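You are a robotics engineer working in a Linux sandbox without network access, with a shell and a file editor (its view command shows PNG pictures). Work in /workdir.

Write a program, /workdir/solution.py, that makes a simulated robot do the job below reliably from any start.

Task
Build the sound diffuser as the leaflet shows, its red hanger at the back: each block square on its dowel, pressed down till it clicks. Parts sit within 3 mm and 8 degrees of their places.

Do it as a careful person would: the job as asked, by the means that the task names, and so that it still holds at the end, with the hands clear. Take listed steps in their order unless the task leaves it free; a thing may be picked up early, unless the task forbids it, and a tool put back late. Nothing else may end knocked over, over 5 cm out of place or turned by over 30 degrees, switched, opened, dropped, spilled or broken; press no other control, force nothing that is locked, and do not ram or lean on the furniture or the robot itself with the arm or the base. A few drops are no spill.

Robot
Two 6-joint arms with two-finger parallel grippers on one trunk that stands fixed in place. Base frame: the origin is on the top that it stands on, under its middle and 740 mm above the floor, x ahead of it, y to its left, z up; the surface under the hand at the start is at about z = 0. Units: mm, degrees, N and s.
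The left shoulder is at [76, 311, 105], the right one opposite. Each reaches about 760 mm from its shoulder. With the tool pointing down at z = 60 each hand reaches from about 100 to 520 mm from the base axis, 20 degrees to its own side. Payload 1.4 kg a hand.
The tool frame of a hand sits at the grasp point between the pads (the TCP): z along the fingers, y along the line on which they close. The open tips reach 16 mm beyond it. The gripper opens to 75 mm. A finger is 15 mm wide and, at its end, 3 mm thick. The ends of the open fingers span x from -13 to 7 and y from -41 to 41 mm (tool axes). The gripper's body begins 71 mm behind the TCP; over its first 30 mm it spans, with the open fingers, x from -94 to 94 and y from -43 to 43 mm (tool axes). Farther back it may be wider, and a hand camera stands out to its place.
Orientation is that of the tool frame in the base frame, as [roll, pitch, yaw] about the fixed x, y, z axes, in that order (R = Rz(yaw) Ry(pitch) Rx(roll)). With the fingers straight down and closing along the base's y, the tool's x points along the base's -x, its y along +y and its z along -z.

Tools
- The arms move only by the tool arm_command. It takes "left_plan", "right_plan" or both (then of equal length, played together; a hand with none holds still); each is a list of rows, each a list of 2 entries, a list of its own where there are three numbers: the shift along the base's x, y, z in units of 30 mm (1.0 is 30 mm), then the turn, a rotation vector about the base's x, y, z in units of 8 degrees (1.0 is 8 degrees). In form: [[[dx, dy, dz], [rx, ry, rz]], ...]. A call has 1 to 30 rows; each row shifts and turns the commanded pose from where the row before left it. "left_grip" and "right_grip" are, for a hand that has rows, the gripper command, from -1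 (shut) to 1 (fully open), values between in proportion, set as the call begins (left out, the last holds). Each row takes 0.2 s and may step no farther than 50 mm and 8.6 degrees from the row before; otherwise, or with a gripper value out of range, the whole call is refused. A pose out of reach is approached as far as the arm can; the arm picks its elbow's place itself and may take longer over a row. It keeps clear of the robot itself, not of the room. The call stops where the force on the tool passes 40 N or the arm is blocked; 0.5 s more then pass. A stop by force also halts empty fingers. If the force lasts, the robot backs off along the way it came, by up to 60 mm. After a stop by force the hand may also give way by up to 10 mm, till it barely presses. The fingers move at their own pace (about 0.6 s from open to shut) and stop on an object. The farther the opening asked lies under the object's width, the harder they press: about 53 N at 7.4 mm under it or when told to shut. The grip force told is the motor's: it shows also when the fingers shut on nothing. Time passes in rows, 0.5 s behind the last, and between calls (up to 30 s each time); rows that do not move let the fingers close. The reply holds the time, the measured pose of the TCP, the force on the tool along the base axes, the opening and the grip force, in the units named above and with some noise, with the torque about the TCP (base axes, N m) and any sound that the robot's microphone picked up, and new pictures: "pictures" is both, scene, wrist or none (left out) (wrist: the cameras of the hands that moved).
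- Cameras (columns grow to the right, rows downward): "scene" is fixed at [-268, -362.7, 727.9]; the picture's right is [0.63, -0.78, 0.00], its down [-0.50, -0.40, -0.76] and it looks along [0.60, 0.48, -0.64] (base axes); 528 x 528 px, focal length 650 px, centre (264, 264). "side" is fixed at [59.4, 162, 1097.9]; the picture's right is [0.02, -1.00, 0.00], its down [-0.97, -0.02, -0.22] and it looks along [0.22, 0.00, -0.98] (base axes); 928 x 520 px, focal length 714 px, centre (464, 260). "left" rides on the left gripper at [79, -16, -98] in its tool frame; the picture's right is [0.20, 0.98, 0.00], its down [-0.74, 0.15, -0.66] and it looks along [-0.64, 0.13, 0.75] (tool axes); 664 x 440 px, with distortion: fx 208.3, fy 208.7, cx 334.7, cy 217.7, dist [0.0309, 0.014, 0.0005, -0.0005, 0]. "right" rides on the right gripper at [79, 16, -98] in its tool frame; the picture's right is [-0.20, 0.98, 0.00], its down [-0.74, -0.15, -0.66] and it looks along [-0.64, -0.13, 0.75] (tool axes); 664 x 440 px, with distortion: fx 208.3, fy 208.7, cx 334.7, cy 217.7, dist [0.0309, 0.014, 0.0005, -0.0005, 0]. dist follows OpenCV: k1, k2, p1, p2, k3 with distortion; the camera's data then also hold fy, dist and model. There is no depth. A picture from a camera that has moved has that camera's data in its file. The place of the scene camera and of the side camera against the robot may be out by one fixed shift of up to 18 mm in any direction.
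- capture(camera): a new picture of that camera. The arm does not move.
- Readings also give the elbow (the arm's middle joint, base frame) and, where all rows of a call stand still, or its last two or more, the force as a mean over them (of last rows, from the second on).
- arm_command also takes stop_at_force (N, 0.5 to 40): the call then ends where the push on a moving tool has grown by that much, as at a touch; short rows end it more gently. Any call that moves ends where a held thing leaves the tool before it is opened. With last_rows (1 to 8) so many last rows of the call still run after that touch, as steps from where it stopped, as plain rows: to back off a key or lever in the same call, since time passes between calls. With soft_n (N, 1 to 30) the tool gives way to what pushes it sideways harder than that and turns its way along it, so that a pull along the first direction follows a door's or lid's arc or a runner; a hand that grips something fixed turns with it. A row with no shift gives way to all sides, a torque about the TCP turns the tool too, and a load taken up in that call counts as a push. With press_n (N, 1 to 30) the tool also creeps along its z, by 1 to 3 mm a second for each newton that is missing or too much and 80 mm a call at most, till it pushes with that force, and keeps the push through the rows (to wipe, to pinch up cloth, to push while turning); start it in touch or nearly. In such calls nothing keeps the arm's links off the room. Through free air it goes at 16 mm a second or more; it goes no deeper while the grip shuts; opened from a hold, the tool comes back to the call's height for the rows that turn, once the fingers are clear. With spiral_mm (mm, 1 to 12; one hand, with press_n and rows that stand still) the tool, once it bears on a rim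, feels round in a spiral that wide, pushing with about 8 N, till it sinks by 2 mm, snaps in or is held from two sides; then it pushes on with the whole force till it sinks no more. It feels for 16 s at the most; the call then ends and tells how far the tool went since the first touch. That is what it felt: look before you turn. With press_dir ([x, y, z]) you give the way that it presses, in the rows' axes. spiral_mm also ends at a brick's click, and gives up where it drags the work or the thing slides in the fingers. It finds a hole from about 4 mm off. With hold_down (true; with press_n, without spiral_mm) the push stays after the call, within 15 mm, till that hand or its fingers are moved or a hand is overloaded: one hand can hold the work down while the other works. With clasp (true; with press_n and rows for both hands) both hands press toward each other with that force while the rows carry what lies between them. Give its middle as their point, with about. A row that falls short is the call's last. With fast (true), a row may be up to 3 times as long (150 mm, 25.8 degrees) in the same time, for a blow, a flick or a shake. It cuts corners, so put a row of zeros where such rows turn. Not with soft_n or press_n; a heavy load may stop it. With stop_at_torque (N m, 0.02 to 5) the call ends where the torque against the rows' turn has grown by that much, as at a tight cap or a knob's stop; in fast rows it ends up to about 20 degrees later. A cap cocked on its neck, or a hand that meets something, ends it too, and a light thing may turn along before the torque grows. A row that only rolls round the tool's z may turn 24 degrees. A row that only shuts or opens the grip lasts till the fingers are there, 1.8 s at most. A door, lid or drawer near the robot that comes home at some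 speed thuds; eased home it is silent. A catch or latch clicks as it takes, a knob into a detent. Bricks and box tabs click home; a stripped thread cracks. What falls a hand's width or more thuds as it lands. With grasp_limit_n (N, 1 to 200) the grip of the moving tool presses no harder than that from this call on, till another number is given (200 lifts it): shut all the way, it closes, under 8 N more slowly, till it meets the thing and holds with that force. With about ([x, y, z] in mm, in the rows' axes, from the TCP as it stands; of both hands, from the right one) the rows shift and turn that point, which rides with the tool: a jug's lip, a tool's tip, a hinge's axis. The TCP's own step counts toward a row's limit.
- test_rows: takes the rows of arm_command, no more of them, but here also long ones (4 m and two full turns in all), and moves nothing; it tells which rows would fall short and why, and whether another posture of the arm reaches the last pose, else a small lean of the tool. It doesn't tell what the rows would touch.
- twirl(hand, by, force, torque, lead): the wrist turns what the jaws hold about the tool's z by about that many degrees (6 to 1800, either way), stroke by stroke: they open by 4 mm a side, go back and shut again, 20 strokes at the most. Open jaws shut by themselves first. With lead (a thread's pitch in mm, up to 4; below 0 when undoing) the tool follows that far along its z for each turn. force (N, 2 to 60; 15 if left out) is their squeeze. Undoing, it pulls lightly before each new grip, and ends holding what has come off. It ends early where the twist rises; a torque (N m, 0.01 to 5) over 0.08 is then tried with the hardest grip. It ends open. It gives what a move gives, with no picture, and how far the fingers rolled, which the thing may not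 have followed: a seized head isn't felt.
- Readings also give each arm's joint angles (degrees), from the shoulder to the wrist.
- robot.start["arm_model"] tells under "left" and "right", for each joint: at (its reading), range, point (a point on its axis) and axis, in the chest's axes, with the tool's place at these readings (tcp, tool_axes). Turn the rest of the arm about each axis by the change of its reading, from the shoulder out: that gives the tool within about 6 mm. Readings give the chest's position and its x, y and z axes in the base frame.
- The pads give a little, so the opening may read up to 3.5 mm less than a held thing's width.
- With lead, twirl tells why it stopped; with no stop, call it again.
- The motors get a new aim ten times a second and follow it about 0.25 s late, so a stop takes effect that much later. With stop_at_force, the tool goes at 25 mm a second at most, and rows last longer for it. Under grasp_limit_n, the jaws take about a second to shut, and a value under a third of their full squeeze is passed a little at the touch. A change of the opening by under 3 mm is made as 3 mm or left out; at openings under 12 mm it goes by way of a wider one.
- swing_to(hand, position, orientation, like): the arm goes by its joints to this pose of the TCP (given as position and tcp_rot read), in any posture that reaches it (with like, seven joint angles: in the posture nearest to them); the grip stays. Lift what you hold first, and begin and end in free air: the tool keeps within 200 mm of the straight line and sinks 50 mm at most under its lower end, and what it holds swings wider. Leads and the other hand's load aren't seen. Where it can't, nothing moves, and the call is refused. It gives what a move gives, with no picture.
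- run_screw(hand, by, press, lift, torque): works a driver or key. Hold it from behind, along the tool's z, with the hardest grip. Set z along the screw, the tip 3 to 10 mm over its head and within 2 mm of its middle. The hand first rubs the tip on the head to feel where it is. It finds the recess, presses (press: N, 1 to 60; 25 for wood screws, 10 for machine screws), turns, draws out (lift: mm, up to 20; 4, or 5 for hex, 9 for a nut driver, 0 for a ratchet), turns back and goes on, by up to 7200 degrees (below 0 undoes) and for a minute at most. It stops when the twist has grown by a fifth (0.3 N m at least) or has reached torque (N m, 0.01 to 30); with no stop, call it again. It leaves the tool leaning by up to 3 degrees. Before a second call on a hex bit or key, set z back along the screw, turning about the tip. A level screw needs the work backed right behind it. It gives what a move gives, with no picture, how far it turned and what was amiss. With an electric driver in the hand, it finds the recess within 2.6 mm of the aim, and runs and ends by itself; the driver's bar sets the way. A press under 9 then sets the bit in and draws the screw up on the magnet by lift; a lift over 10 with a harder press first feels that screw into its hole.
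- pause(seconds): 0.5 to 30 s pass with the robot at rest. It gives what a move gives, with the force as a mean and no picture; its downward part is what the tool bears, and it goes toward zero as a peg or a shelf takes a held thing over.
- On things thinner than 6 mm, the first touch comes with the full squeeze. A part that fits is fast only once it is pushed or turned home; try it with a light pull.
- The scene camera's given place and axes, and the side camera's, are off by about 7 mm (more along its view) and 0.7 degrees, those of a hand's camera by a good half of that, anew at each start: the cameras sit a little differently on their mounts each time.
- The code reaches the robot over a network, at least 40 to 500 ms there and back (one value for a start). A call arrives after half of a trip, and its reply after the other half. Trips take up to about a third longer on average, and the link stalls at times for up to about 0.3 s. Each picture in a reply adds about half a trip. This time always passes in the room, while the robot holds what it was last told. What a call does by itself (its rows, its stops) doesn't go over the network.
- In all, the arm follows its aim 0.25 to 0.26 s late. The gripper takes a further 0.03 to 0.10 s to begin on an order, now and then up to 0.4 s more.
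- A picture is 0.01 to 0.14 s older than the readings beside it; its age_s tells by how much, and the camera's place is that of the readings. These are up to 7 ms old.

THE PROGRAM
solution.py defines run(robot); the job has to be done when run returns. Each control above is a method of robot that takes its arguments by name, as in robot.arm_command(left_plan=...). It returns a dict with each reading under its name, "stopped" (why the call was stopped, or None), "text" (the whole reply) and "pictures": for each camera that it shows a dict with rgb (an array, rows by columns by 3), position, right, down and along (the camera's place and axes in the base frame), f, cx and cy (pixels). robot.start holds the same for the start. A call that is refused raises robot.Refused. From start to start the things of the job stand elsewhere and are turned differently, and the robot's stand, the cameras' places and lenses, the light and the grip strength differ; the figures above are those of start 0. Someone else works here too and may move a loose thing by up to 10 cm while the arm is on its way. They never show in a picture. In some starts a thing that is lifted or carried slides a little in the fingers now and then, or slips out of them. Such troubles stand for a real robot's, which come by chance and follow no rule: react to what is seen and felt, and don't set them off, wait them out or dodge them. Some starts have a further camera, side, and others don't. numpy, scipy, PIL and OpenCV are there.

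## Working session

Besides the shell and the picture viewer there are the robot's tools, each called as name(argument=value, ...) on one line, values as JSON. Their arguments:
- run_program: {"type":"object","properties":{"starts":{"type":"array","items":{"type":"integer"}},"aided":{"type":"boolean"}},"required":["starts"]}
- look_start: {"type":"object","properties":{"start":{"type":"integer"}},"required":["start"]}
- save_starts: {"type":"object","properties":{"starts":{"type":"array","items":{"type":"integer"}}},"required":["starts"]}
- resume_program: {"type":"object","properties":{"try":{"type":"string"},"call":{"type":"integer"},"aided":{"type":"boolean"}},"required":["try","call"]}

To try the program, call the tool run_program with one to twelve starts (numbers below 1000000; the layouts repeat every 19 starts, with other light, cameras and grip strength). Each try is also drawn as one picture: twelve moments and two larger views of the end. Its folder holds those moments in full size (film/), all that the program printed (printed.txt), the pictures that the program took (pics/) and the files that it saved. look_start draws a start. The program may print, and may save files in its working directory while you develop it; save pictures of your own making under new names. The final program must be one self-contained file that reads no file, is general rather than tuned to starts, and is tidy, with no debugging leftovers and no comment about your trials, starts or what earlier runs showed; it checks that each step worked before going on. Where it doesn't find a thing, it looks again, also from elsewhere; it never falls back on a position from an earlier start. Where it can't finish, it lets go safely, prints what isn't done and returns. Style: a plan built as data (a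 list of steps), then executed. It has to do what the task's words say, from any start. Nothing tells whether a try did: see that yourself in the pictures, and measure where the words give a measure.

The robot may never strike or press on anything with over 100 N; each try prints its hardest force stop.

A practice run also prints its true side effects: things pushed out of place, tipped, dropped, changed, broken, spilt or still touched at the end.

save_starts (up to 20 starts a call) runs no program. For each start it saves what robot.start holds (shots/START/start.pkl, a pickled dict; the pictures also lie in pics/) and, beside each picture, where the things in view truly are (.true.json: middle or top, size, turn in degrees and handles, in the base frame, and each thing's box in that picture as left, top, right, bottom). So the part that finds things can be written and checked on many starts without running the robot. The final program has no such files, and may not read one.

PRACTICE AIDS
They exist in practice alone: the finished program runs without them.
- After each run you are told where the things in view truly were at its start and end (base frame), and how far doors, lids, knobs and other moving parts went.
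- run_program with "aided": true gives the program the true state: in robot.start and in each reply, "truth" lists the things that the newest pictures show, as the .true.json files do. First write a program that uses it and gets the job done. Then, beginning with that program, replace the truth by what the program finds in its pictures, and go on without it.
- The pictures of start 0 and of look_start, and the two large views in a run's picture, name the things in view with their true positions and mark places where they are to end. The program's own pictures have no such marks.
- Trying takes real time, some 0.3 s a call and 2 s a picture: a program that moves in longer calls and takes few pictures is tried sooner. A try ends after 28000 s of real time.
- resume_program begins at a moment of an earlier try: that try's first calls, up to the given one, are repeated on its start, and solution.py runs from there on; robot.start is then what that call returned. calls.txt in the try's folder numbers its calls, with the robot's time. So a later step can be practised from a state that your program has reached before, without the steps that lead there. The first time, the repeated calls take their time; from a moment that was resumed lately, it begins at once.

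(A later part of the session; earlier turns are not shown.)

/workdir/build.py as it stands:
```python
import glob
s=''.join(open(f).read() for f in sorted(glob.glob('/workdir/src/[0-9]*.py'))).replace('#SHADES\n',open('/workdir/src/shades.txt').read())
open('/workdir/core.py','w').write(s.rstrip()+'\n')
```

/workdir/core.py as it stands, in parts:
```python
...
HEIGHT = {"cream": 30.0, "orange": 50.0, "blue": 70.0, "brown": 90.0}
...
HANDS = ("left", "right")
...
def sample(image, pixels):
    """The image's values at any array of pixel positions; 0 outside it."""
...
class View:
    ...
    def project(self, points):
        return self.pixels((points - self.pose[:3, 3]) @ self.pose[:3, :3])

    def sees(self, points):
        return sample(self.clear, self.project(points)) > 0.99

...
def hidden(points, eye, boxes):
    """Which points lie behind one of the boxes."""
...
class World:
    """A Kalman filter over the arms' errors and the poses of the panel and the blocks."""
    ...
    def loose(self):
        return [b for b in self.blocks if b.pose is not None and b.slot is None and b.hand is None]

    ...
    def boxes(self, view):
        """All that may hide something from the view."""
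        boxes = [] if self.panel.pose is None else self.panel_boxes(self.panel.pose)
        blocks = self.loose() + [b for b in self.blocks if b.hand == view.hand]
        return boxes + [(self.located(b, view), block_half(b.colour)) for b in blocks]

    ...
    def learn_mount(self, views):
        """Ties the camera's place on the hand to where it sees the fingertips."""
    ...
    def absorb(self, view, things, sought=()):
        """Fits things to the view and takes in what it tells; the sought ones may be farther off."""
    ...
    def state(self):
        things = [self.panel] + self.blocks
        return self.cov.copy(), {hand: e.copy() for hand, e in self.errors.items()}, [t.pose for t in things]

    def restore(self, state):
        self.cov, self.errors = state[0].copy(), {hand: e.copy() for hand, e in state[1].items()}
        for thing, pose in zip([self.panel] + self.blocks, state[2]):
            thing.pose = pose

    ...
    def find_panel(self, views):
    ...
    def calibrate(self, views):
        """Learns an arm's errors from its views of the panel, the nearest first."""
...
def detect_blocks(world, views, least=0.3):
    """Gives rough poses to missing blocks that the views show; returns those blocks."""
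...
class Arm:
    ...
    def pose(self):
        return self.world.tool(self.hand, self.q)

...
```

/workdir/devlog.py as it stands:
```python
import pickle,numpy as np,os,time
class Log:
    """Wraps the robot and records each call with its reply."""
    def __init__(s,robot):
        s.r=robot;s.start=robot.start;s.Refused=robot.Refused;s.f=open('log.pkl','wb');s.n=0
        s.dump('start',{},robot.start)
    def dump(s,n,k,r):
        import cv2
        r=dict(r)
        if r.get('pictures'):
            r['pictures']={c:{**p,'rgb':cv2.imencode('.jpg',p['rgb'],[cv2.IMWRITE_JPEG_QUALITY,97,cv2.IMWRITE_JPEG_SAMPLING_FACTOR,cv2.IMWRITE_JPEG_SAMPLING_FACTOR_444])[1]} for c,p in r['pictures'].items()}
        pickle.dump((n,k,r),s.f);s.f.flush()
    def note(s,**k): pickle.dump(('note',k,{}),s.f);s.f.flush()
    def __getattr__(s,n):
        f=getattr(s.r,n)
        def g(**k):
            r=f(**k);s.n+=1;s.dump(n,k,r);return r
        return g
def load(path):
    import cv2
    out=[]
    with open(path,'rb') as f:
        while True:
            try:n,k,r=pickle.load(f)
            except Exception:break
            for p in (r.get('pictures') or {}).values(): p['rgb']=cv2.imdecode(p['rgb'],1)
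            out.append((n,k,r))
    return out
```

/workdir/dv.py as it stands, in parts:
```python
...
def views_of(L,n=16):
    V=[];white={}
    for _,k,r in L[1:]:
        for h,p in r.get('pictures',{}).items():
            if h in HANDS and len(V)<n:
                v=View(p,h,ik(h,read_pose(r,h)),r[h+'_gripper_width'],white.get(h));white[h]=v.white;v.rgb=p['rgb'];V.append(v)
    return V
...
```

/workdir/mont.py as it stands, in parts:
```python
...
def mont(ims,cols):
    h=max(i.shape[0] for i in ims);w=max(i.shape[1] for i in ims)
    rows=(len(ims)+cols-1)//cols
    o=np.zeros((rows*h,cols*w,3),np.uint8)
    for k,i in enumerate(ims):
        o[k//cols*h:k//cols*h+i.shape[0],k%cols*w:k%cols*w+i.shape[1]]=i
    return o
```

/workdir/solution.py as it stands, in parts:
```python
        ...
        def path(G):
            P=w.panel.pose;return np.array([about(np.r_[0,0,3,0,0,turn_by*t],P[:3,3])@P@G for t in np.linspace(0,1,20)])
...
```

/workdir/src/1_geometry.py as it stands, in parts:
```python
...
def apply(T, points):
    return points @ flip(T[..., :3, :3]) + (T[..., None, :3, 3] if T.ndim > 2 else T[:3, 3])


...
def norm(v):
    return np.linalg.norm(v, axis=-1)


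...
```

View /workdir/start0/pics/000_side.png

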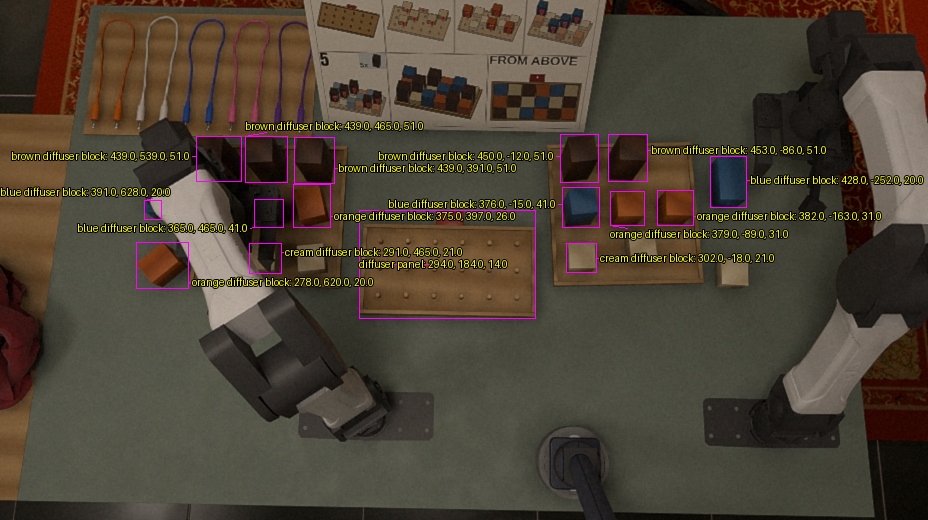

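View /workdir/start0/pics/000_scene.png

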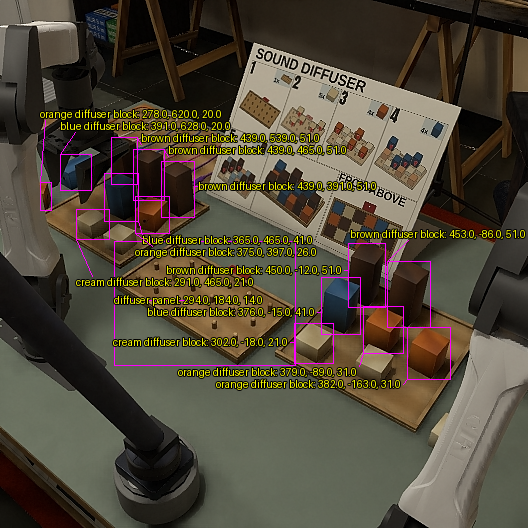

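```bash
cd /workdir && cat t13.py t14.py t10.py mont.py truth.py; ls runs; cat runs/010_start0/printed.txt | cut -c1-330 | head -70
```

```text
from dv import *
from t10 import compare
ims=[]
for f in sorted(glob.glob('runs/00[78]_*/log.pkl')):
    L=load(f);V=views_of(L);w=World();t=time.time()
    Vs={h:[v for v in V if v.hand==h] for h in HANDS}
    for h in HANDS:w.learn_mount(Vs[h])
    ok=w.find_panel(Vs['left']);c=[w.calibrate(Vs[h]) for h in HANDS]
    found=detect_blocks(w,V)
    print(f,len(found),' '.join(f'{b.colour[:2]}{b.score:.2f}/{w.cov[b.span,b.span][2,2]**.5:.1f}' for b in found))
    for v in sorted(V,key=lambda v:norm(v.pose[:2,3]-w.panel.pose[:2,3])):w.absorb(v,[w.panel]+w.loose())
    print('  ',compare(w,L[0][2]['truth']),round(time.time()-t))
    ag={b:[] for b in w.loose()}
    for v in V:
        w.absorb(v,[w.panel]+w.loose())
        for b in ag:ag[b].append(w.agreement(v,b))
    print('  ',' '.join(f'{b.colour[:2]}{sum(n*s for n,s in a)/sum(n for n,s in a):.2f}' for b,a in ag.items()))
    print('  ',compare(w,L[0][2]['truth']),round(time.time()-t))
from dv import *
def cap_views(L,h='left'):
    V={};white=None;last=L[0][2]
    for i,(n,k,r) in enumerate(L):
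        if h+'_position' in r:last=r
        if n=='capture' and k['camera']==h:
            p=r['pictures'][h];v=View(p,h,ik(h,read_pose(last,h)),last[h+'_gripper_width'],white);white=v.white;v.rgb=p['rgb'];v.truth=r.get('truth');V[i]=v
    return V
if __name__=='__main__':
    L=load('runs/009_start0/log.pkl');V=cap_views(L);S=list(V.values())[:8];w=World()
    w.learn_mount(S);w.find_panel(S);w.calibrate(S)
    v=V[117];w.absorb(v,[w.panel]);w.absorb(v,[w.panel])
    pickle.dump((v.pose,w.panel.pose),open('tmp/p.pkl','wb'))
    cv2.imwrite('tmp/a.png',overlay(w,v,s=3)[:800])
from dv import *
def compare(w,truth):
    out=[]
    for t in truth:
        if 'block' not in t['name']:continue
        c=t['name'].split()[0];bs=[b for b in w.loose() if b.colour==c]
        if not bs: out.append(c+' none');continue
        b=min(bs,key=lambda b:norm(b.pose[:3,3]-t['centre']));d=b.pose[:3,3]-t['centre']
        out.append(f"{c[:2]}{'|' if abs(b.pose[2,2])>.8 else '_'}({d[0]:.0f},{d[1]:.0f},{d[2]:.0f})")
    return ' '.join(out)
if __name__=='__main__':
  ims=[]
  for f in sorted(glob.glob('runs/00[78]_*/log.pkl')):
    L=load(f);V=views_of(L);w=World()
    Vs={h:[v for v in V if v.hand==h] for h in HANDS}
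    for h in HANDS:w.learn_mount(Vs[h])
    ok=w.find_panel(Vs['left']);c=[w.calibrate(Vs[h]) for h in HANDS]
    t=time.time();found=detect_blocks(w,V)
    print(f,len(found),round(time.time()-t,1),[(b.colour[:2],float(round(b.score,2))) for b in found])
    print('  ',compare(w,L[0][2]['truth']))
    for v in V:w.place_view(v)
    ims+=[overlay(w,V[2])[:300],classes(V[2])[:300],classes(V[10])[:300]]
  cv2.imwrite('tmp/a.png',mont(ims,3))
import sys,pickle,numpy as np,cv2
def mont(ims,cols):
    h=max(i.shape[0] for i in ims);w=max(i.shape[1] for i in ims)
    rows=(len(ims)+cols-1)//cols
    o=np.zeros((rows*h,cols*w,3),np.uint8)
    for k,i in enumerate(ims):
        o[k//cols*h:k//cols*h+i.shape[0],k%cols*w:k%cols*w+i.shape[1]]=i
    return o
import json,glob
def truth(s):
    d={}
    for f in glob.glob(f'shots/{s}/pics/*.true.json'):
        for t in json.load(open(f))['things']:
            d[(t['name'],tuple(t['centre']))]=t
    return list(d.values())
002_start4
003_start0
004_start6
004_start9
005_start6
005_start9
006_start9
007_start0
008_start1
008_start14
008_start16
008_start4
008_start7
009_start0
010_start0
010_start18
panel [281.6 185.8  -0. ] -90.09562542992907
agree (44, 0.8636363636363636) [292.5 393.4  21.6]
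   settle [  2.4   3.2 -10.1   0.8  -0.9   0.2] dq [  1.8   2.1  23.3 -36.5   4.2   0.9]
   settle [ 1.8  1.5  1.2  0.4 -0.4  0.2] dq [ 0.2 -0.9 -1.4 -3.3  2.4 -1.1]
   settle [-0.5 -1.3 -1.3 -0.6  0.4 -0.2] dq [ 0.6  4.1 -1.   2.5 -4.6  1.3]
   settle [-0.5  0.4  0.3  0.2  0.2  0.1] dq [-0.5 -0.4 -0.6  1.6  2.8 -0.2]
   settle [ 0.5  0.2  0.6  0.1 -0.2 -0. ] dq [ 0.1 -0.9 -0.5 -0.4 -0.1  0.1]
down pose [289.5 394.1  37.8] F [0.2, -0.8, -0.8] w 61.9 0.1 stop  {}
shut pose [289.5 394.5  38. ] F [0.1, -0.4, -1.1] w 39.2 53.3 stop  {}
in hand [ 3.  -1.5 16.3]
lifted pose [287.9 393.3 107.2] F [-0.3, 0.4, -0.8] w 39.2 53.6 stop  {}
agree (23, 0.9565217391304348) (62, 1.0) in hand [ 2.2  0.1 15.8] [-0.8  0.1 -0.5  0.   3.6  0.1]
   settle [  3.   -2.8 -19.8  -0.7  -4.3   0.1] dq [ -7.1 -28.1  77.  -91.6   5.2  -6.9]
   settle [ 2.5 -2.1  0.9 -0.1 -0.4 -0. ] dq [-3.2  2.4 -3.1 -2.9  0.8 -2.8]
in hand [-0.8  0.1 -0.6 -0.   3.3  0.1]
   settle [ 2.4  0.  -1.9 -0.2 -0.2  0.1] dq [ 3.   4.   1.8 -8.3 -2.8  1.5]
   settle [-0.   0.2  1.   0.1 -0.1  0. ] dq [-0.6 -1.3 -1.1  1.9  1.5 -0.1]
   settle [-0.7 -0.4 -1.4  0.   0.4 -0. ] dq [-0.7  3.6 -0.5  1.1 -0.6 -0.7]
   settle [ 1.1 -1.6  0.6 -0.4 -0.3 -0.1] dq [ 0.  -1.1  0.1 -2.8 -3.7 -0.2]
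   settle [ 0.8  0.5 -0.9  0.3  0.   0.1] dq [-0.8  3.2 -0.4 -1.9  3.3 -0.5]
above pose [320.2 247.7  60.7] F [-1.2, 0.5, 0.0] w 39.2 53.0 stop  {}
    off seat [ 0.8 -0.7 14.6  0.2  0.1 -0.3] truth ([291.0, 465.0, 21.0], -90.0, 0) ([294.0, 184.0, 14.0], -90.0, 0)
slot at [323.5 248.7  -0.1] panel [295.4 185.8  -0.1]
z10 pose [318.6 248.4  56.5] F [1.2, -1.1, 2.5] w 39.2 53.1 stop  {}
    off seat [-0.8 -0.1 10.3 -0.   0.2 -0.3] truth ([291.0, 465.0, 21.0], -90.0, 0) ([294.0, 184.0, 14.0], -90.0, 0)
z6 pose [319.5 249.   52.5] F [2.0, -0.1, 1.0] w 39.2 53.0 stop  {}
    off seat [ 0.3  0.6  6.4  0.1 -0.2  0.3] truth ([291.0, 465.0, 21.0], -90.0, 0) ([294.0, 184.0, 14.0], -90.0, 0)
spiral pose [321.  249.4  43.8] F [-1.8, -0.5, 3.6] w 39.2 52.5 stop : it sank and bears again, or is held from two sides; the commanded pose is now th {'the left tool went since the first touch': [0.8, 0.4, -2.1], 'heard': 'snap'}
    off seat [ 3.4  0.6 -2.1 -0.9 -3.2  2.2] truth ([291.0, 465.0, 21.0], -90.0, 0) ([294.0, 184.0, 14.0], -90.0, 0)
rest pose [321.1 249.3  43.9] F [-0.9, -1.0, 2.2] w 39.2 52.9 stop  {}
    off seat [ 3.5  0.5 -2.  -0.9 -3.2  2.2] truth ([291.0, 465.0, 21.0], -90.0, 0) ([294.0, 184.0, 14.0], -90.0, 0)
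open pose [320.5 249.8  42.9] F [0.6, 0.6, 0.0] w 56.2 0.0 stop  {}
    off seat [ 2.8  1.1 -3.  -0.8 -3.   2.2] truth ([291.0, 465.0, 21.0], -90.0, 0) ([294.0, 184.0, 14.0], -90.0, 0)
up pose [318.7 249.9  84.7] F [0.4, -0.1, -0.1] w 56.2 0.1 stop  {}
    off seat [ 0.7  1.2 38.8 -0.7 -2.6  2.2] truth ([291.0, 465.0, 21.0], -90.0, 0) ([294.0, 184.0, 14.0], -90.0, 0)
  up err [-1.8  0.1 -3.2  0.1  0.4 -0.1]
agree (44, 0.9090909090909091) [292.6 468.1  21.5]
   settle [  0.1   2.  -12.1   0.9  -0.6  -0.3] dq [  1.4  -0.1  29.4 -38.4   1.8   4.9]
   settle [ 0.4 -1.  -2.  -0.5 -0.2 -0. ] dq [ 1.1  2.9  1.9 -2.7 -5.3 -0.5]
   settle [-0.2  1.1  0.7  0.3  0.2  0.1] dq [-0.1 -0.1 -1.7  1.2  3.5 -0.3]
   settle [ 0.7 -1.1  0.6 -0.2 -0.5 -0.1] dq [ 0.2 -3.7  2.7 -2.4 -4.7 -0.6]
   settle [-0.1 -0.9 -1.3 -0.4 -0.1  0.1] dq [ 0.5  1.2  1.8 -1.4 -3.  -1.1]
down pose [289.7 467.6  36.2] F [0.1, -0.8, 0.8] w 62.3 0.1 stop  {}
shut pose [289.3 466.1  35. ] F [-0.3, 0.6, 3.1] w 39.2 52.7 stop  {}
in hand [ 1.7  2.  13.8]
lifted pose [290.1 466.1 106.3] F [-0.3, 0.0, -1.0] w 39.2 52.8 stop  {}
agree (23, 0.9565217391304348) (93, 0.978494623655914) in hand [ 2.2  0.  15.3] [0.5 0.  1.4 0.  2.1 0. ]
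   settle [  1.1  -4.5 -20.8  -1.2  -2.1   0.2] dq [ -7.5 -10.5  59.2 -71.    0.8 -10. ]
   settle [ 1.9 -0.6 -1.8 -0.2 -0.2  0.1] dq [ 1.5  2.6  2.8 -8.3 -1.2  0.2]
in hand [ 0.6  0.1  1.4  0.1  1.9 -0. ]
   settle [ 1.  -0.1 -3.  -0.1 -0.1 -0.2] dq [ 1.8  2.   5.9 -9.9 -1.9  2.9]
   settle [-0.9 -0.3  0.1 -0.1 -0.1 -0.3] dq [-0.7 -3.7  2.7 -0.7 -1.4  1.5]
   settle [-0.1 -0.7 -0.   0.   0.1 -0.1] dq [-1.7  1.5 -1.3  0.9  0.3 -0.8]
   settle [ 1.9 -0.2  1.2 -0.3 -0.5  0.2] dq [ 2.  -2.7  0.1 -3.5 -0.7  0.1]
   settle [-0.8 -0.2 -2.8  0.1  0.2 -0.1] dq [-1.4  2.5  4.4 -4.6  0.3  0.2]
above pose [278.  205.9  62.5] F [0.6, 0.0, 1.0] w 39.2 52.8 stop  {}
    off seat [ 0.3 -0.9 16.7  0.   0.  -0.2] truth ([280.0, 205.0, 47.0], -90.0, 3) ([294.0, 184.0, 14.0], -90.0, 0)
slot at [281.3 206.8  -0.1] panel [295.3 185.7  -0.1]
z10 pose [277.7 207.8  56.4] F [0.5, 0.0, 1.1] w 39.2 52.9 stop  {}
    off seat [-0.2  1.1 10.6  0.2  0.3  0.2] truth ([279.0, 205.0, 41.0], -90.0, 2) ([294.0, 184.0, 14.0], -90.0, 0)
z6 pose [277.4 206.5  51.8] F [2.2, 0.2, -0.3] w 39.2 52.8 stop  {}
    off seat [-0.3 -0.3  6.   0.  -0.1 -0.1] truth ([279.0, 205.0, 36.0], -90.0, 3) ([294.0, 184.0, 14.0], -90.0, 0)
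own0 pose [277.8 206.2  47.9] F [-0.7, 0.1, 1.8] w 39.2 52.5 stop  {}
    off seat [ 0.1 -0.5  2.1  0.   0.  -0.1] truth ([279.0, 205.0, 32.0], -90.0, 3) ([294.0, 184.0, 14.0], -90.0, 0)
own1 pose [277.9 206.2  46.2] F [-0.9, 0.5, 4.5] w 39.2 52.7 stop  {}
    off seat [ 0.3 -0.6  0.4  0.  -0.1 -0.1] truth ([280.0, 205.0, 31.0], -90.0, 3) ([294.0, 184.0, 14.0], -90.0, 0)
own2 pose [278.1 206.   45.7] F [-2.0, 0.2, 10.0] w 39.2 52.6 stop  {}
    off seat [ 0.4 -0.8 -0.1  0.  -0.1 -0.1] truth ([280.0, 205.0, 30.0], -90.0, 3) ([294.0, 184.0, 14.0], -90.0, 0)
own3 pose [278.1 205.7  45.2] F [-3.2, 0.9, 17.6] w 39.2 52.5 stop  {}
    off seat [ 0.4 -1.1 -0.6  0.  -0.1 -0.1] truth ([280.0, 205.0, 30.0], -90.0, 3) ([294.0, 184.0, 14.0], -90.0, 0)
```

```bash
cd /workdir && python3 -c "
import cv2,glob
from mont import mont
ims=[]
for s in range(19):
    f=glob.glob(f'shots/{s}/pics/*scene.png')
    im=cv2.imread(f[0]);im=cv2.resize(cv2.convertScaleAbs(im,alpha=1.3),(396,396));cv2.putText(im,str(s),(5,25),0,1,(0,255,255),2);ims.append(im)
cv2.imwrite('tmp/m.png',mont(ims,5))
"; grep -n -A4 -E "^(slack|turned|own[3-6]|rest|open)" runs/010_start18/printed.txt | grep -v settle | cut -c1-260 | head -40; ls runs/010_start18/pics | tr '\n' ' '
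```

```text
2:slack 32.289003879280045
3-(114, 1.0)
--
11:turned pose [310.2 171.5  34. ] F [1.3, -0.3, -2.4] w 48.4 53.2 stop  {}
12-([314.0, 176.0, 14.0], -77.0, 0)
13-([315.0, 176.0, 14.0], -77.0, 0)
14-(133, 1.0) [322.2 177.   -0. ] -77.23564409880004
15-agree (44, 0.9318181818181818) [298.3 393.1  21.5]
--
42:rest pose [332.8 242.   42.1] F [-0.3, 0.4, 0.9] w 39.4 56.7 stop  {}
43-    off seat [ 2.1 -1.7 -2.   0.  -0.9 -0.2] truth ([291.0, 465.0, 21.0], -90.0, 0) ([315.0, 174.0, 14.0], -77.0, 0)
44:open pose [332.7 241.5  42. ] F [-0.6, -0.2, -0.6] w 56.2 0.0 stop  {}
45-    off seat [ 2.  -2.3 -2.1 -0.3 -0.8 -0.3] truth ([291.0, 465.0, 21.0], -90.0, 0) ([315.0, 174.0, 14.0], -77.0, 0)
46-up pose [332.8 241.1  87.1] F [0.7, 0.2, -0.9] w 56.2 0.1 stop  {}
47-    off seat [ 2.2 -2.7 43.  -0.3 -1.  -0.3] truth ([291.0, 465.0, 21.0], -90.0, 0) ([315.0, 174.0, 14.0], -77.0, 0)
48-  up err [ 0.1 -0.4  0.1 -0.  -0.2 -0. ]
--
79:own3 pose [300.5 191.5  42.6] F [-1.4, 1.3, 15.8] w 39.0 57.2 stop  {'heard': 'snap'}
80-    off seat [ 0.8 -1.6 -1.9  0.2 -0.5  0.2] truth ([296.0, 191.0, 29.0], -76.0, 0) ([315.0, 174.0, 14.0], -77.0, 0)
81:own4 pose [300.5 191.6  42.5] F [-3.8, 0.4, 19.8] w 39.0 57.3 stop  {}
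82-    off seat [ 0.8 -1.5 -2.1  0.2 -0.6  0.2] truth ([296.0, 191.0, 29.0], -76.0, 0) ([315.0, 174.0, 14.0], -77.0, 0)
83:own5 pose [300.2 191.8  40.9] F [-5.5, 1.2, 22.8] w 39.0 56.5 stop  {}
84-    off seat [ 0.6 -1.2 -3.6  0.3 -0.8  0.2] truth ([296.0, 191.0, 29.0], -76.0, 0) ([315.0, 174.0, 14.0], -77.0, 0)
85:own6 pose [300.2 192.5  39.4] F [-8.1, 0.0, 27.1] w 39.0 57.2 stop  {}
86-    off seat [ 0.7 -0.4 -5.1  0.4 -1.   0.2] truth ([297.0, 191.0, 29.0], -76.0, 0) ([315.0, 174.0, 14.0], -77.0, 0)
87:rest pose [300.4 191.4  42.9] F [0.1, 0.6, -2.0] w 39.0 56.8 stop  {}
88-    off seat [ 1.2 -1.7 -1.6  0.1 -1.6  0. ] truth ([297.0, 191.0, 29.0], -76.0, 0) ([315.0, 174.0, 14.0], -77.0, 0)
89:open pose [300.1 192.1  43. ] F [-0.7, 0.0, -0.3] w 56.2 0.1 stop  {}
90-    off seat [ 0.8 -1.1 -1.4  0.2 -1.5  0.1] truth ([297.0, 191.0, 29.0], -76.0, 0) ([315.0, 174.0, 14.0], -77.0, 0)
91-up pose [299.9 191.8  91.5] F [0.7, 0.4, -0.7] w 56.2 0.1 stop  {}
92-    off seat [ 0.7 -1.3 47.   0.1 -1.4 -0. ] truth ([297.0, 191.0, 29.0], -76.0, 0) ([315.0, 174.0, 14.0], -77.0, 0)
93-  up err [-0.1 -0.2  3.4 -0.   0.1 -0.1]
000_left.json 000_left.png 000_right.json 000_right.png 000_scene.json 000_scene.png 000_side.json 000_side.png 003_left.json 003_left.png 006_left.json 006_left.png 009_left.json 009_left.png 011_left.json 011_left.png 014_left.json 014_left.png 016_left.json 016_left.png 019_left.json 019_left.png 021_left.json 021_left.png 024_left.json 024_left.png 034_left.json 034_left.png 036_left.json 036_left.png 041_left.json 041_left.png 044_left.json 044_left.png 056_left.json 056_left.png 060_left.json 060_left.png 068_left.json 068_left.png 072_left.json 072_left.png 075_left.json 075_left.png 078_left.json 078_left.png 086_left.json 086_left.png 090_left.json 090_left.png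 099_left.json 099_left.png 111_left.json 111_left.png 114_left.json 114_left.png 
```

View /workdir/tmp/a.png

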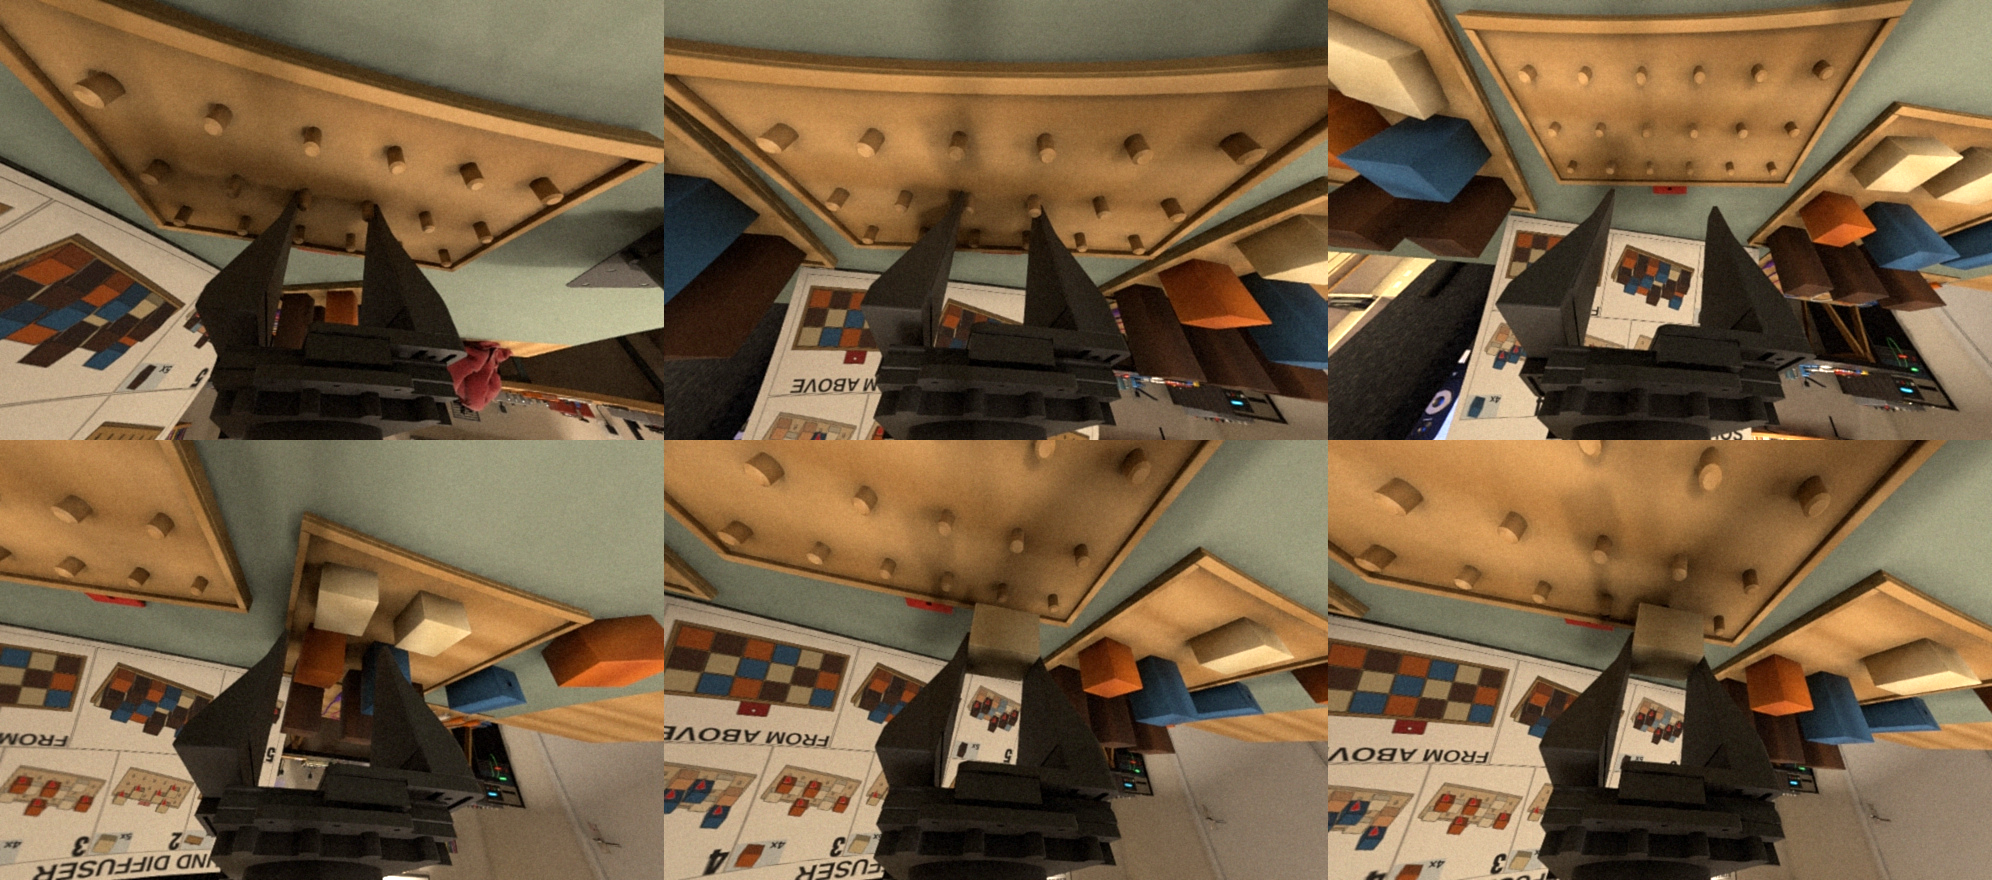

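View /workdir/tmp/m.png

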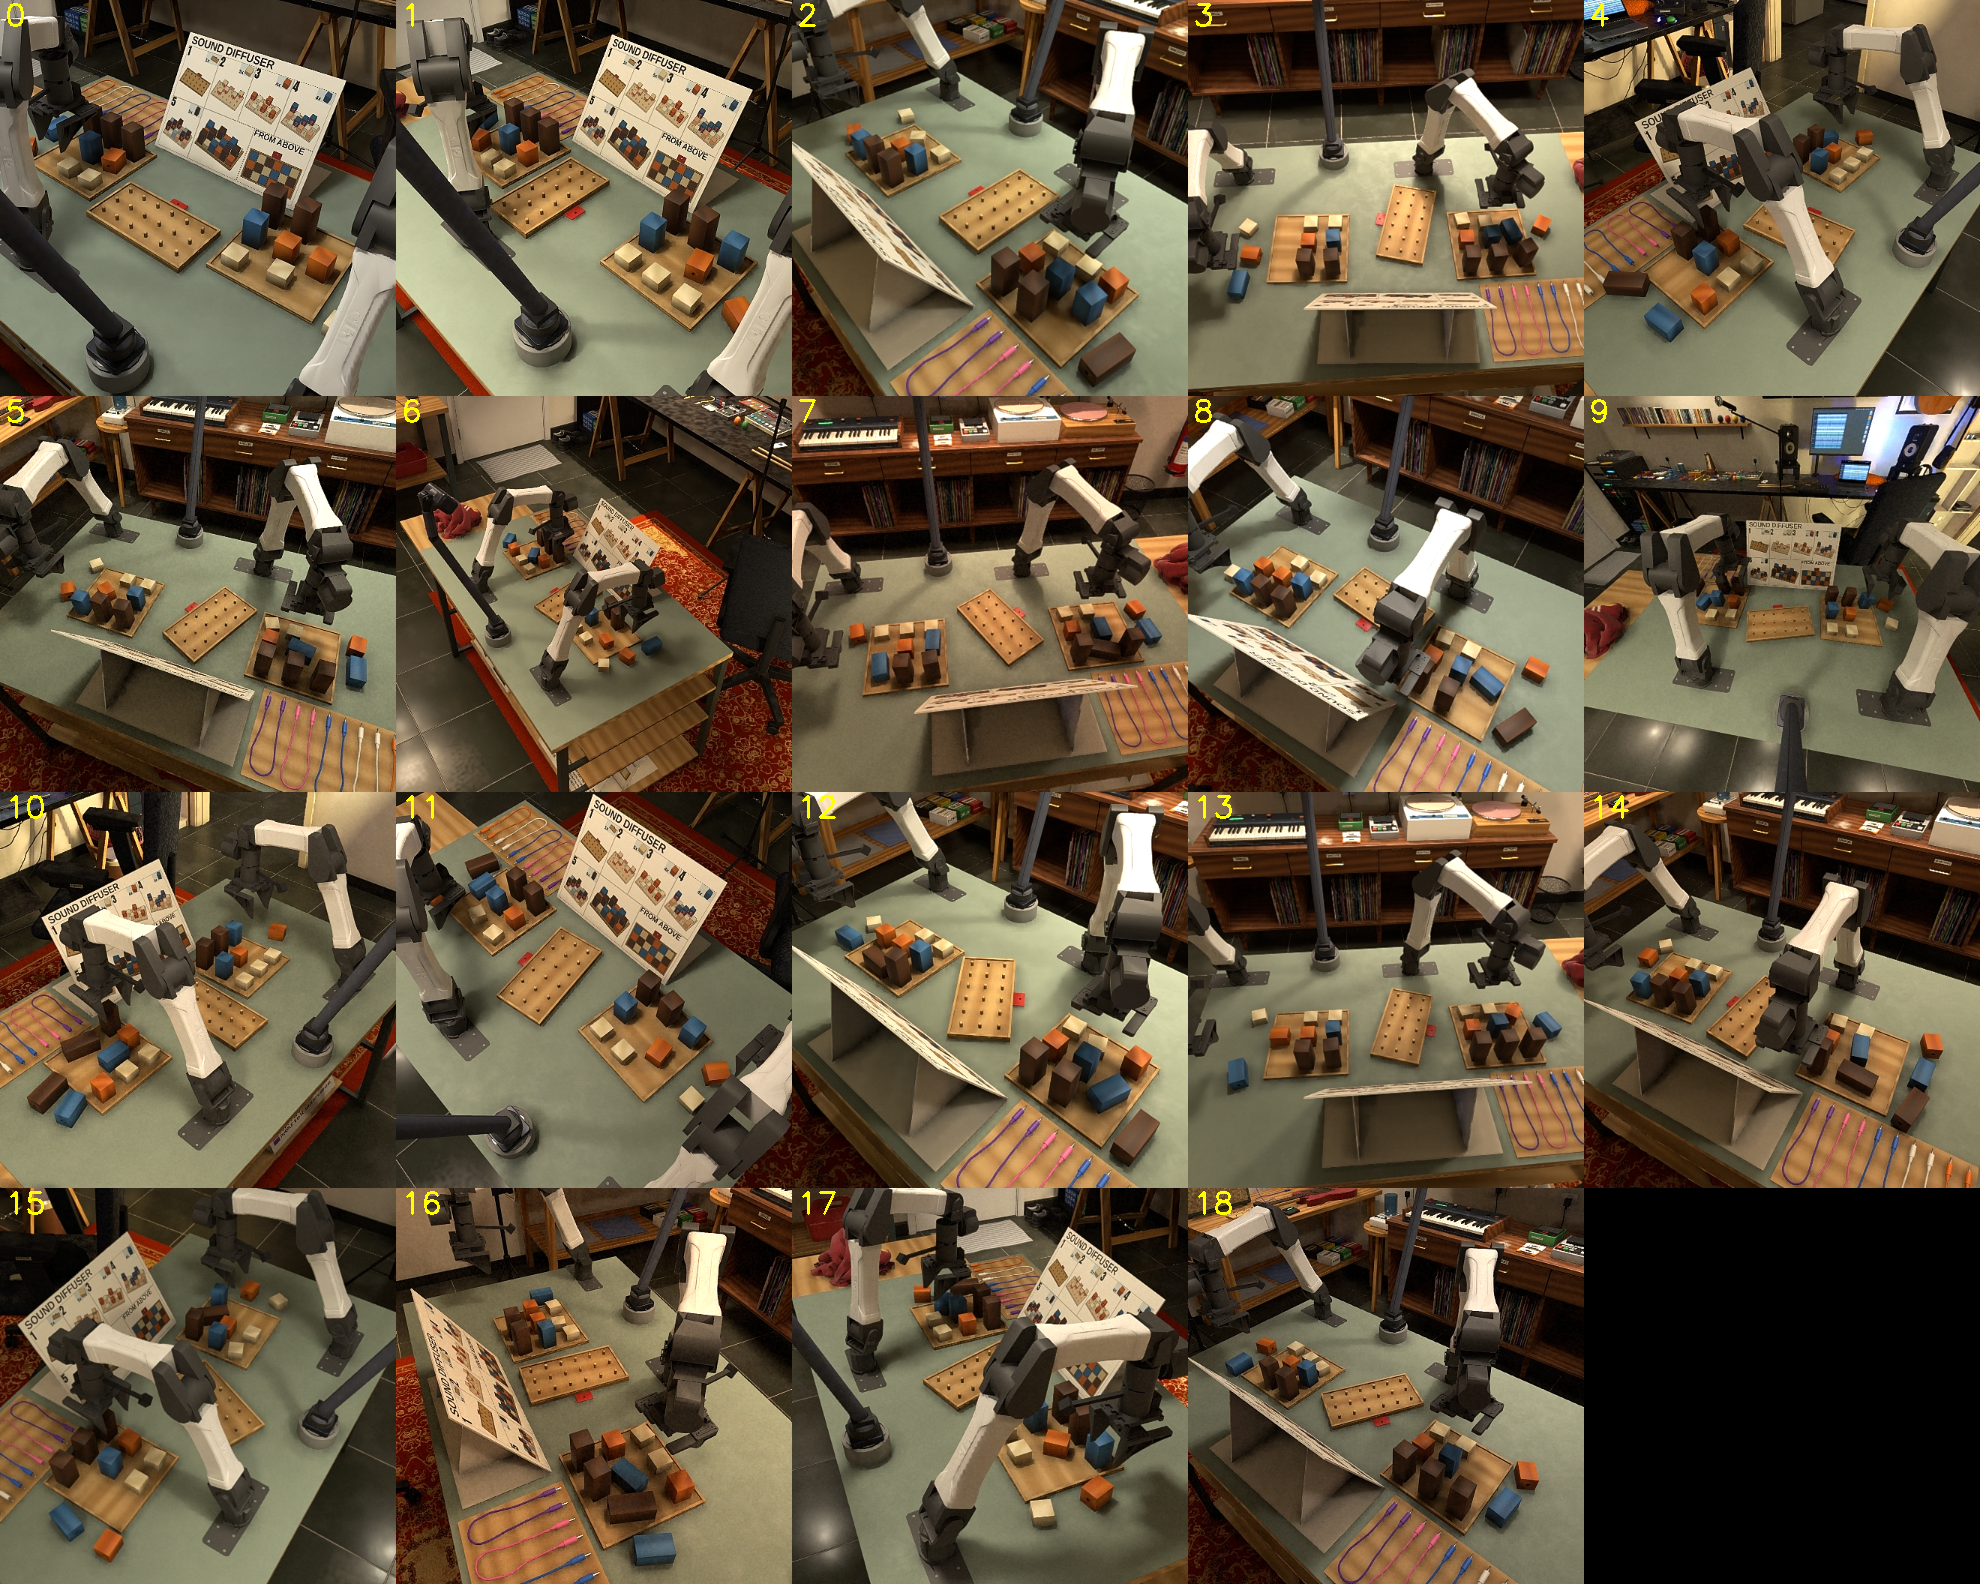

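```bash
cd /workdir && cat > mkworld.py <<'EOF'
from dv import *
# fits each survey dataset and stores (world state) for quick reuse
def fitted(f):
    L=load(f);V=views_of(L);w=World()
    name='tmp/w_'+f.split('/')[1]+'.pkl'
    import os
    if os.path.exists(name):
        w.restore(pickle.load(open(name,'rb')))
    else:
        Vs={h:[v for v in V if v.hand==h] for h in HANDS}
        for h in HANDS:w.learn_mount(Vs[h])
        w.find_panel(Vs['left']);[w.calibrate(Vs[h]) for h in HANDS]
        detect_blocks(w,V)
        for v in sorted(V,key=lambda v:norm(v.pose[:2,3]-w.panel.pose[:2,3])):w.absorb(v,[w.panel]+w.loose())
        pickle.dump(w.state(),open(name,'wb'))
    return L,V,w
FILES=sorted(glob.glob('runs/00[78]_*/log.pkl'))
EOF
cat > t17.py <<'EOF'
from mkworld import *
rows=[]
for f in FILES:
    L,V,w=fitted(f);crops={}
    for v in V:
        w.absorb(v,[w.panel]+w.loose())
        for b in w.loose():
            if abs(b.pose[2,2])>.7 and not(b.colour=='brown' and f==FILES[0]):continue
            for s in(1,-1):
                g=np.stack([*np.meshgrid(*[np.linspace(-20,20,60)]*2),np.full((60,60),s*HEIGHT[b.colour]/2)],-1)
                P=apply(b.pose,g.reshape(-1,3));c=P.mean(0);d=v.pose[:3,3]-c;cos=s*b.pose[:3,2]@d/norm(d)
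                if cos<.15 or not v.sees(c[None])[0] or hidden(c[None],v.pose[:3,3],w.boxes(v))[0]:continue
                im=sample(v.image,v.project(P)).reshape(60,60,3);im=np.clip(im[:,:,::-1]*140/np.median(im.max(-1)),0,255).astype('u1')
                q=cos*208*4/norm(d)
                im=np.vstack([im,np.zeros((14,60,3),'u1')]);cv2.putText(im,f'{s:+d} {q:.1f}',(0,71),0,.38,(255,255,255))
                crops.setdefault(b,[]).append((q,im))
    for b,c in crops.items():
        c=[i for _,i in sorted(c,key=lambda x:-x[0])[:7]];rows.append(np.hstack(c+[np.zeros_like(c[0])]*(8-len(c))))
cv2.imwrite('tmp/a.png',mont(rows,4));print(len(rows))
EOF
time python3 t17.py
```

```text
32
real	1m19.321s
user	1m55.748s
sys	0m1.539s
```

View /workdir/tmp/a.png

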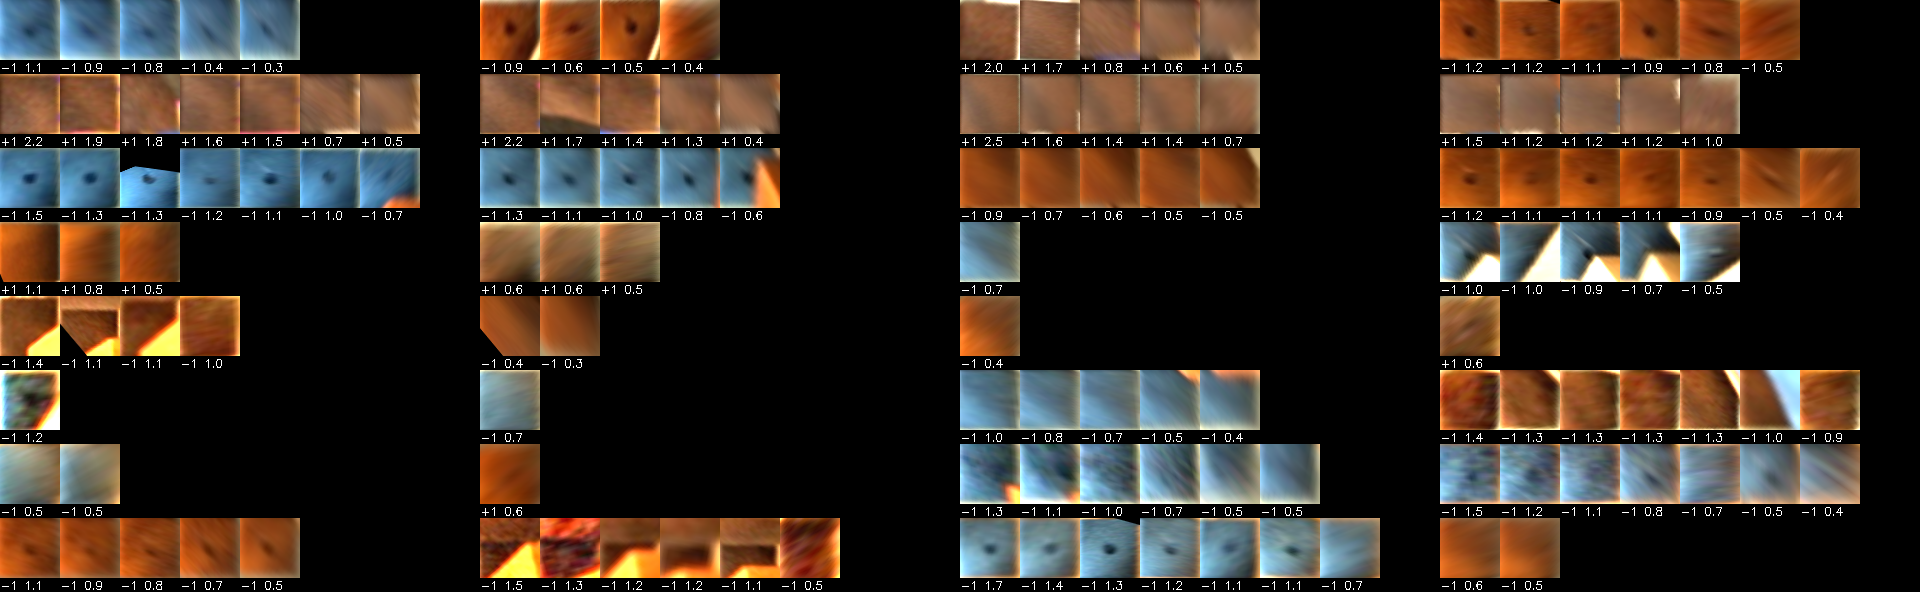

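```bash
cd /workdir && cat > t18.py <<'EOF'
from mkworld import *
FACE = np.stack([*np.meshgrid(*[np.arange(-14.0, 15)] * 2), np.zeros((29, 29))], -1)
def measure(view,pose,colour,boxes,s):
    points=apply(pose,FACE+Z*s*HEIGHT[colour]/2);sight=view.pose[:3,3]-points[14,14]
    size=4*view.focal[0]*(s*pose[:3,2]@sight)/(sight@sight)
    few=points[4::10,4::10].reshape(-1,3)
    if size<.6 or not view.sees(few).all() or hidden(few,view.pose[:3,3],boxes).any():return
    px=view.project(points)
    patch=np.log(sample(view.image,px).sum(-1)+6)
    own=sample(view.shows[colour],px)[norm(FACE)>7].mean()
    A=np.stack([np.ones((29,29)),FACE[...,0],FACE[...,1],FACE[...,0]**2,FACE[...,1]**2,FACE[...,0]*FACE[...,1]],-1)
    ring=(norm(FACE)>7)
    flat=patch-A@np.linalg.lstsq(A[ring],patch[ring],rcond=None)[0]
    flat=cv2.GaussianBlur(flat,(0,0),1.5)
    return size,-flat[norm(FACE)<=2.5].min(),flat[ring].std(),own
for f in FILES:
    L,V,w=fitted(f);out={}
    for v in V:
        w.absorb(v,[w.panel]+w.loose())
        for b in w.loose():
            for s in(1,-1):
                m=measure(v,b.pose,b.colour,w.boxes(v),s)
                if m:out.setdefault(b,[]).append((m,s))
    for b,c in out.items():
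        if abs(b.pose[2,2])<.7 or (f==FILES[0] and b.colour!='blue'):print(f[8:15],b.colour[:2],'|_'[int(abs(b.pose[2,2])<.7)],' '.join(f'{s:+d}[{m[0]:.1f} c{m[1]*100:.0f} n{m[2]*100:.1f} o{m[3]:.1f}]' for m,s in sorted(c,key=lambda x:-x[0][0])[:5]))
EOF
time python3 t18.py
```

```text
_start0 bl _ -1[1.1 c39 n3.4 o1.0] -1[0.9 c27 n3.3 o1.0] -1[0.8 c29 n3.5 o1.0]
_start0 cr | +1[3.2 c2 n1.6 o1.0] +1[3.1 c2 n1.8 o1.0] +1[3.1 c1 n1.3 o1.0] +1[2.8 c2 n1.2 o1.0] +1[1.7 c2 n1.4 o1.0]
_start0 br | +1[2.0 c1 n2.6 o1.0] +1[1.7 c-1 n1.6 o1.0] +1[0.8 c-1 n1.5 o1.0]
_start0 or _ -1[1.2 c62 n3.1 o1.0] -1[1.2 c28 n3.0 o1.0] -1[1.1 c15 n2.8 o1.0] -1[0.9 c68 n2.3 o1.0] -1[0.8 c37 n5.7 o0.9]
_start0 br | +1[2.2 c-2 n3.6 o1.0] +1[1.9 c-3 n3.2 o1.0] +1[1.6 c1 n2.6 o1.0] +1[1.5 c-2 n2.6 o1.0] +1[0.7 c1 n2.4 o1.0]
_start0 br | +1[2.2 c-1 n3.7 o1.0] +1[1.4 c-1 n2.6 o1.0] +1[1.3 c1 n4.1 o1.0]
_start0 cr | +1[3.1 c0 n3.0 o1.0] +1[2.9 c1 n3.1 o1.0] +1[2.9 c1 n2.4 o1.0] +1[2.7 c0 n3.1 o1.0] +1[2.3 c2 n2.7 o1.0]
_start0 or _ -1[0.9 c78 n5.1 o0.8]
_start0 br | +1[1.5 c-1 n1.9 o1.0] +1[1.2 c0 n1.4 o1.0] +1[1.0 c-0 n1.9 o1.0]
_start0 bl _ -1[1.5 c78 n2.7 o1.0] -1[1.3 c73 n1.7 o1.0] -1[1.2 c31 n1.9 o1.0] -1[1.1 c77 n2.6 o1.0] -1[1.0 c45 n2.0 o1.0]
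_start0 or | +1[2.8 c6 n1.9 o1.0] +1[2.5 c4 n2.2 o1.0] +1[2.5 c6 n2.2 o1.0] +1[2.0 c5 n2.2 o1.0] +1[1.8 c5 n2.0 o1.0]
_start0 cr | +1[3.0 c4 n1.7 o1.0] +1[2.9 c5 n1.8 o1.0] +1[2.7 c3 n1.9 o1.0] +1[2.4 c5 n2.5 o0.8] +1[2.4 c4 n1.9 o1.0]
_start0 cr | +1[2.3 c2 n1.4 o1.0] +1[2.3 c2 n1.3 o1.0] +1[2.2 c3 n1.2 o1.0] +1[2.2 c2 n1.1 o1.0] +1[2.2 c3 n1.9 o0.8]
_start0 cr | +1[3.0 c2 n1.3 o1.0] +1[2.7 c0 n1.1 o1.0] +1[2.3 c1 n0.9 o1.0] +1[2.0 c1 n0.9 o1.0] +1[1.4 c1 n0.9 o1.0]
_start0 or | +1[3.0 c-0 n1.8 o1.0] +1[2.4 c-2 n2.0 o1.0] +1[2.0 c-0 n1.8 o1.0] +1[2.0 c-0 n2.0 o1.0] +1[1.9 c-2 n2.0 o1.0]
_start0 br | +1[2.5 c1 n2.9 o1.0] +1[1.6 c1 n2.7 o1.0] +1[1.4 c1 n3.3 o1.0] +1[1.4 c1 n3.4 o1.0]
_start1 bl _ -1[1.3 c71 n3.6 o1.0] -1[1.1 c51 n3.8 o1.0] -1[1.0 c67 n3.9 o1.0] -1[0.8 c70 n3.7 o1.0]
_start1 or _ -1[0.9 c-5 n2.6 o1.0] -1[0.7 c-4 n2.7 o0.9]
_start1 or _ +1[1.1 c4 n2.5 o0.9] +1[0.8 c8 n4.0 o0.7]
_start1 or _ -1[1.3 c50 n3.0 o1.0] -1[1.1 c24 n2.7 o1.0] -1[1.1 c47 n2.1 o1.0] -1[1.1 c18 n2.6 o1.0] -1[0.9 c29 n2.5 o1.0]
_start1 br _ +1[0.6 c0 n4.0 o0.5]
_start1 bl _ -1[0.7 c9 n3.7 o1.0]
_start1 br _ -1[1.0 c4 n3.9 o1.0]
_start1 bl _ -1[1.2 c61 n22.0 o0.6]
_start1 bl _ -1[0.7 c4 n2.2 o1.0]
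_start4 bl _ -1[1.1 c5 n2.7 o1.0] -1[0.8 c5 n2.5 o1.0] -1[0.7 c5 n3.0 o1.0]
_start4 br _ -1[1.4 c2 n5.6 o1.0] -1[1.3 c-4 n8.2 o1.0] -1[1.3 c-5 n5.4 o1.0] -1[1.3 c12 n6.6 o1.0] -1[1.3 c-7 n7.9 o1.0]
_start4 or _ +1[0.6 c13 n3.1 o0.8]
_start7 bl _ -1[1.3 c4 n10.1 o0.9] -1[1.1 c7 n10.6 o1.0] -1[1.0 c9 n5.6 o1.0] -1[0.7 c3 n3.5 o1.0]
_start7 bl _ -1[1.5 c39 n6.1 o1.0] -1[1.2 c37 n7.4 o1.0] -1[1.1 c18 n5.8 o1.0] -1[0.8 c25 n5.6 o1.0] -1[0.7 c-9 n4.6 o0.9]
_start7 or _ -1[1.1 c38 n3.4 o1.0] -1[0.9 c23 n3.4 o0.9] -1[0.8 c28 n3.9 o1.0] -1[0.7 c40 n4.1 o0.9]
_start7 bl _ -1[1.7 c62 n3.0 o1.0] -1[1.4 c44 n2.3 o1.0] -1[1.3 c92 n2.6 o1.0] -1[1.2 c51 n2.0 o1.0] -1[1.1 c38 n2.0 o1.0]
real	0m15.972s
user	0m28.671s
sys	0m0.505s
```

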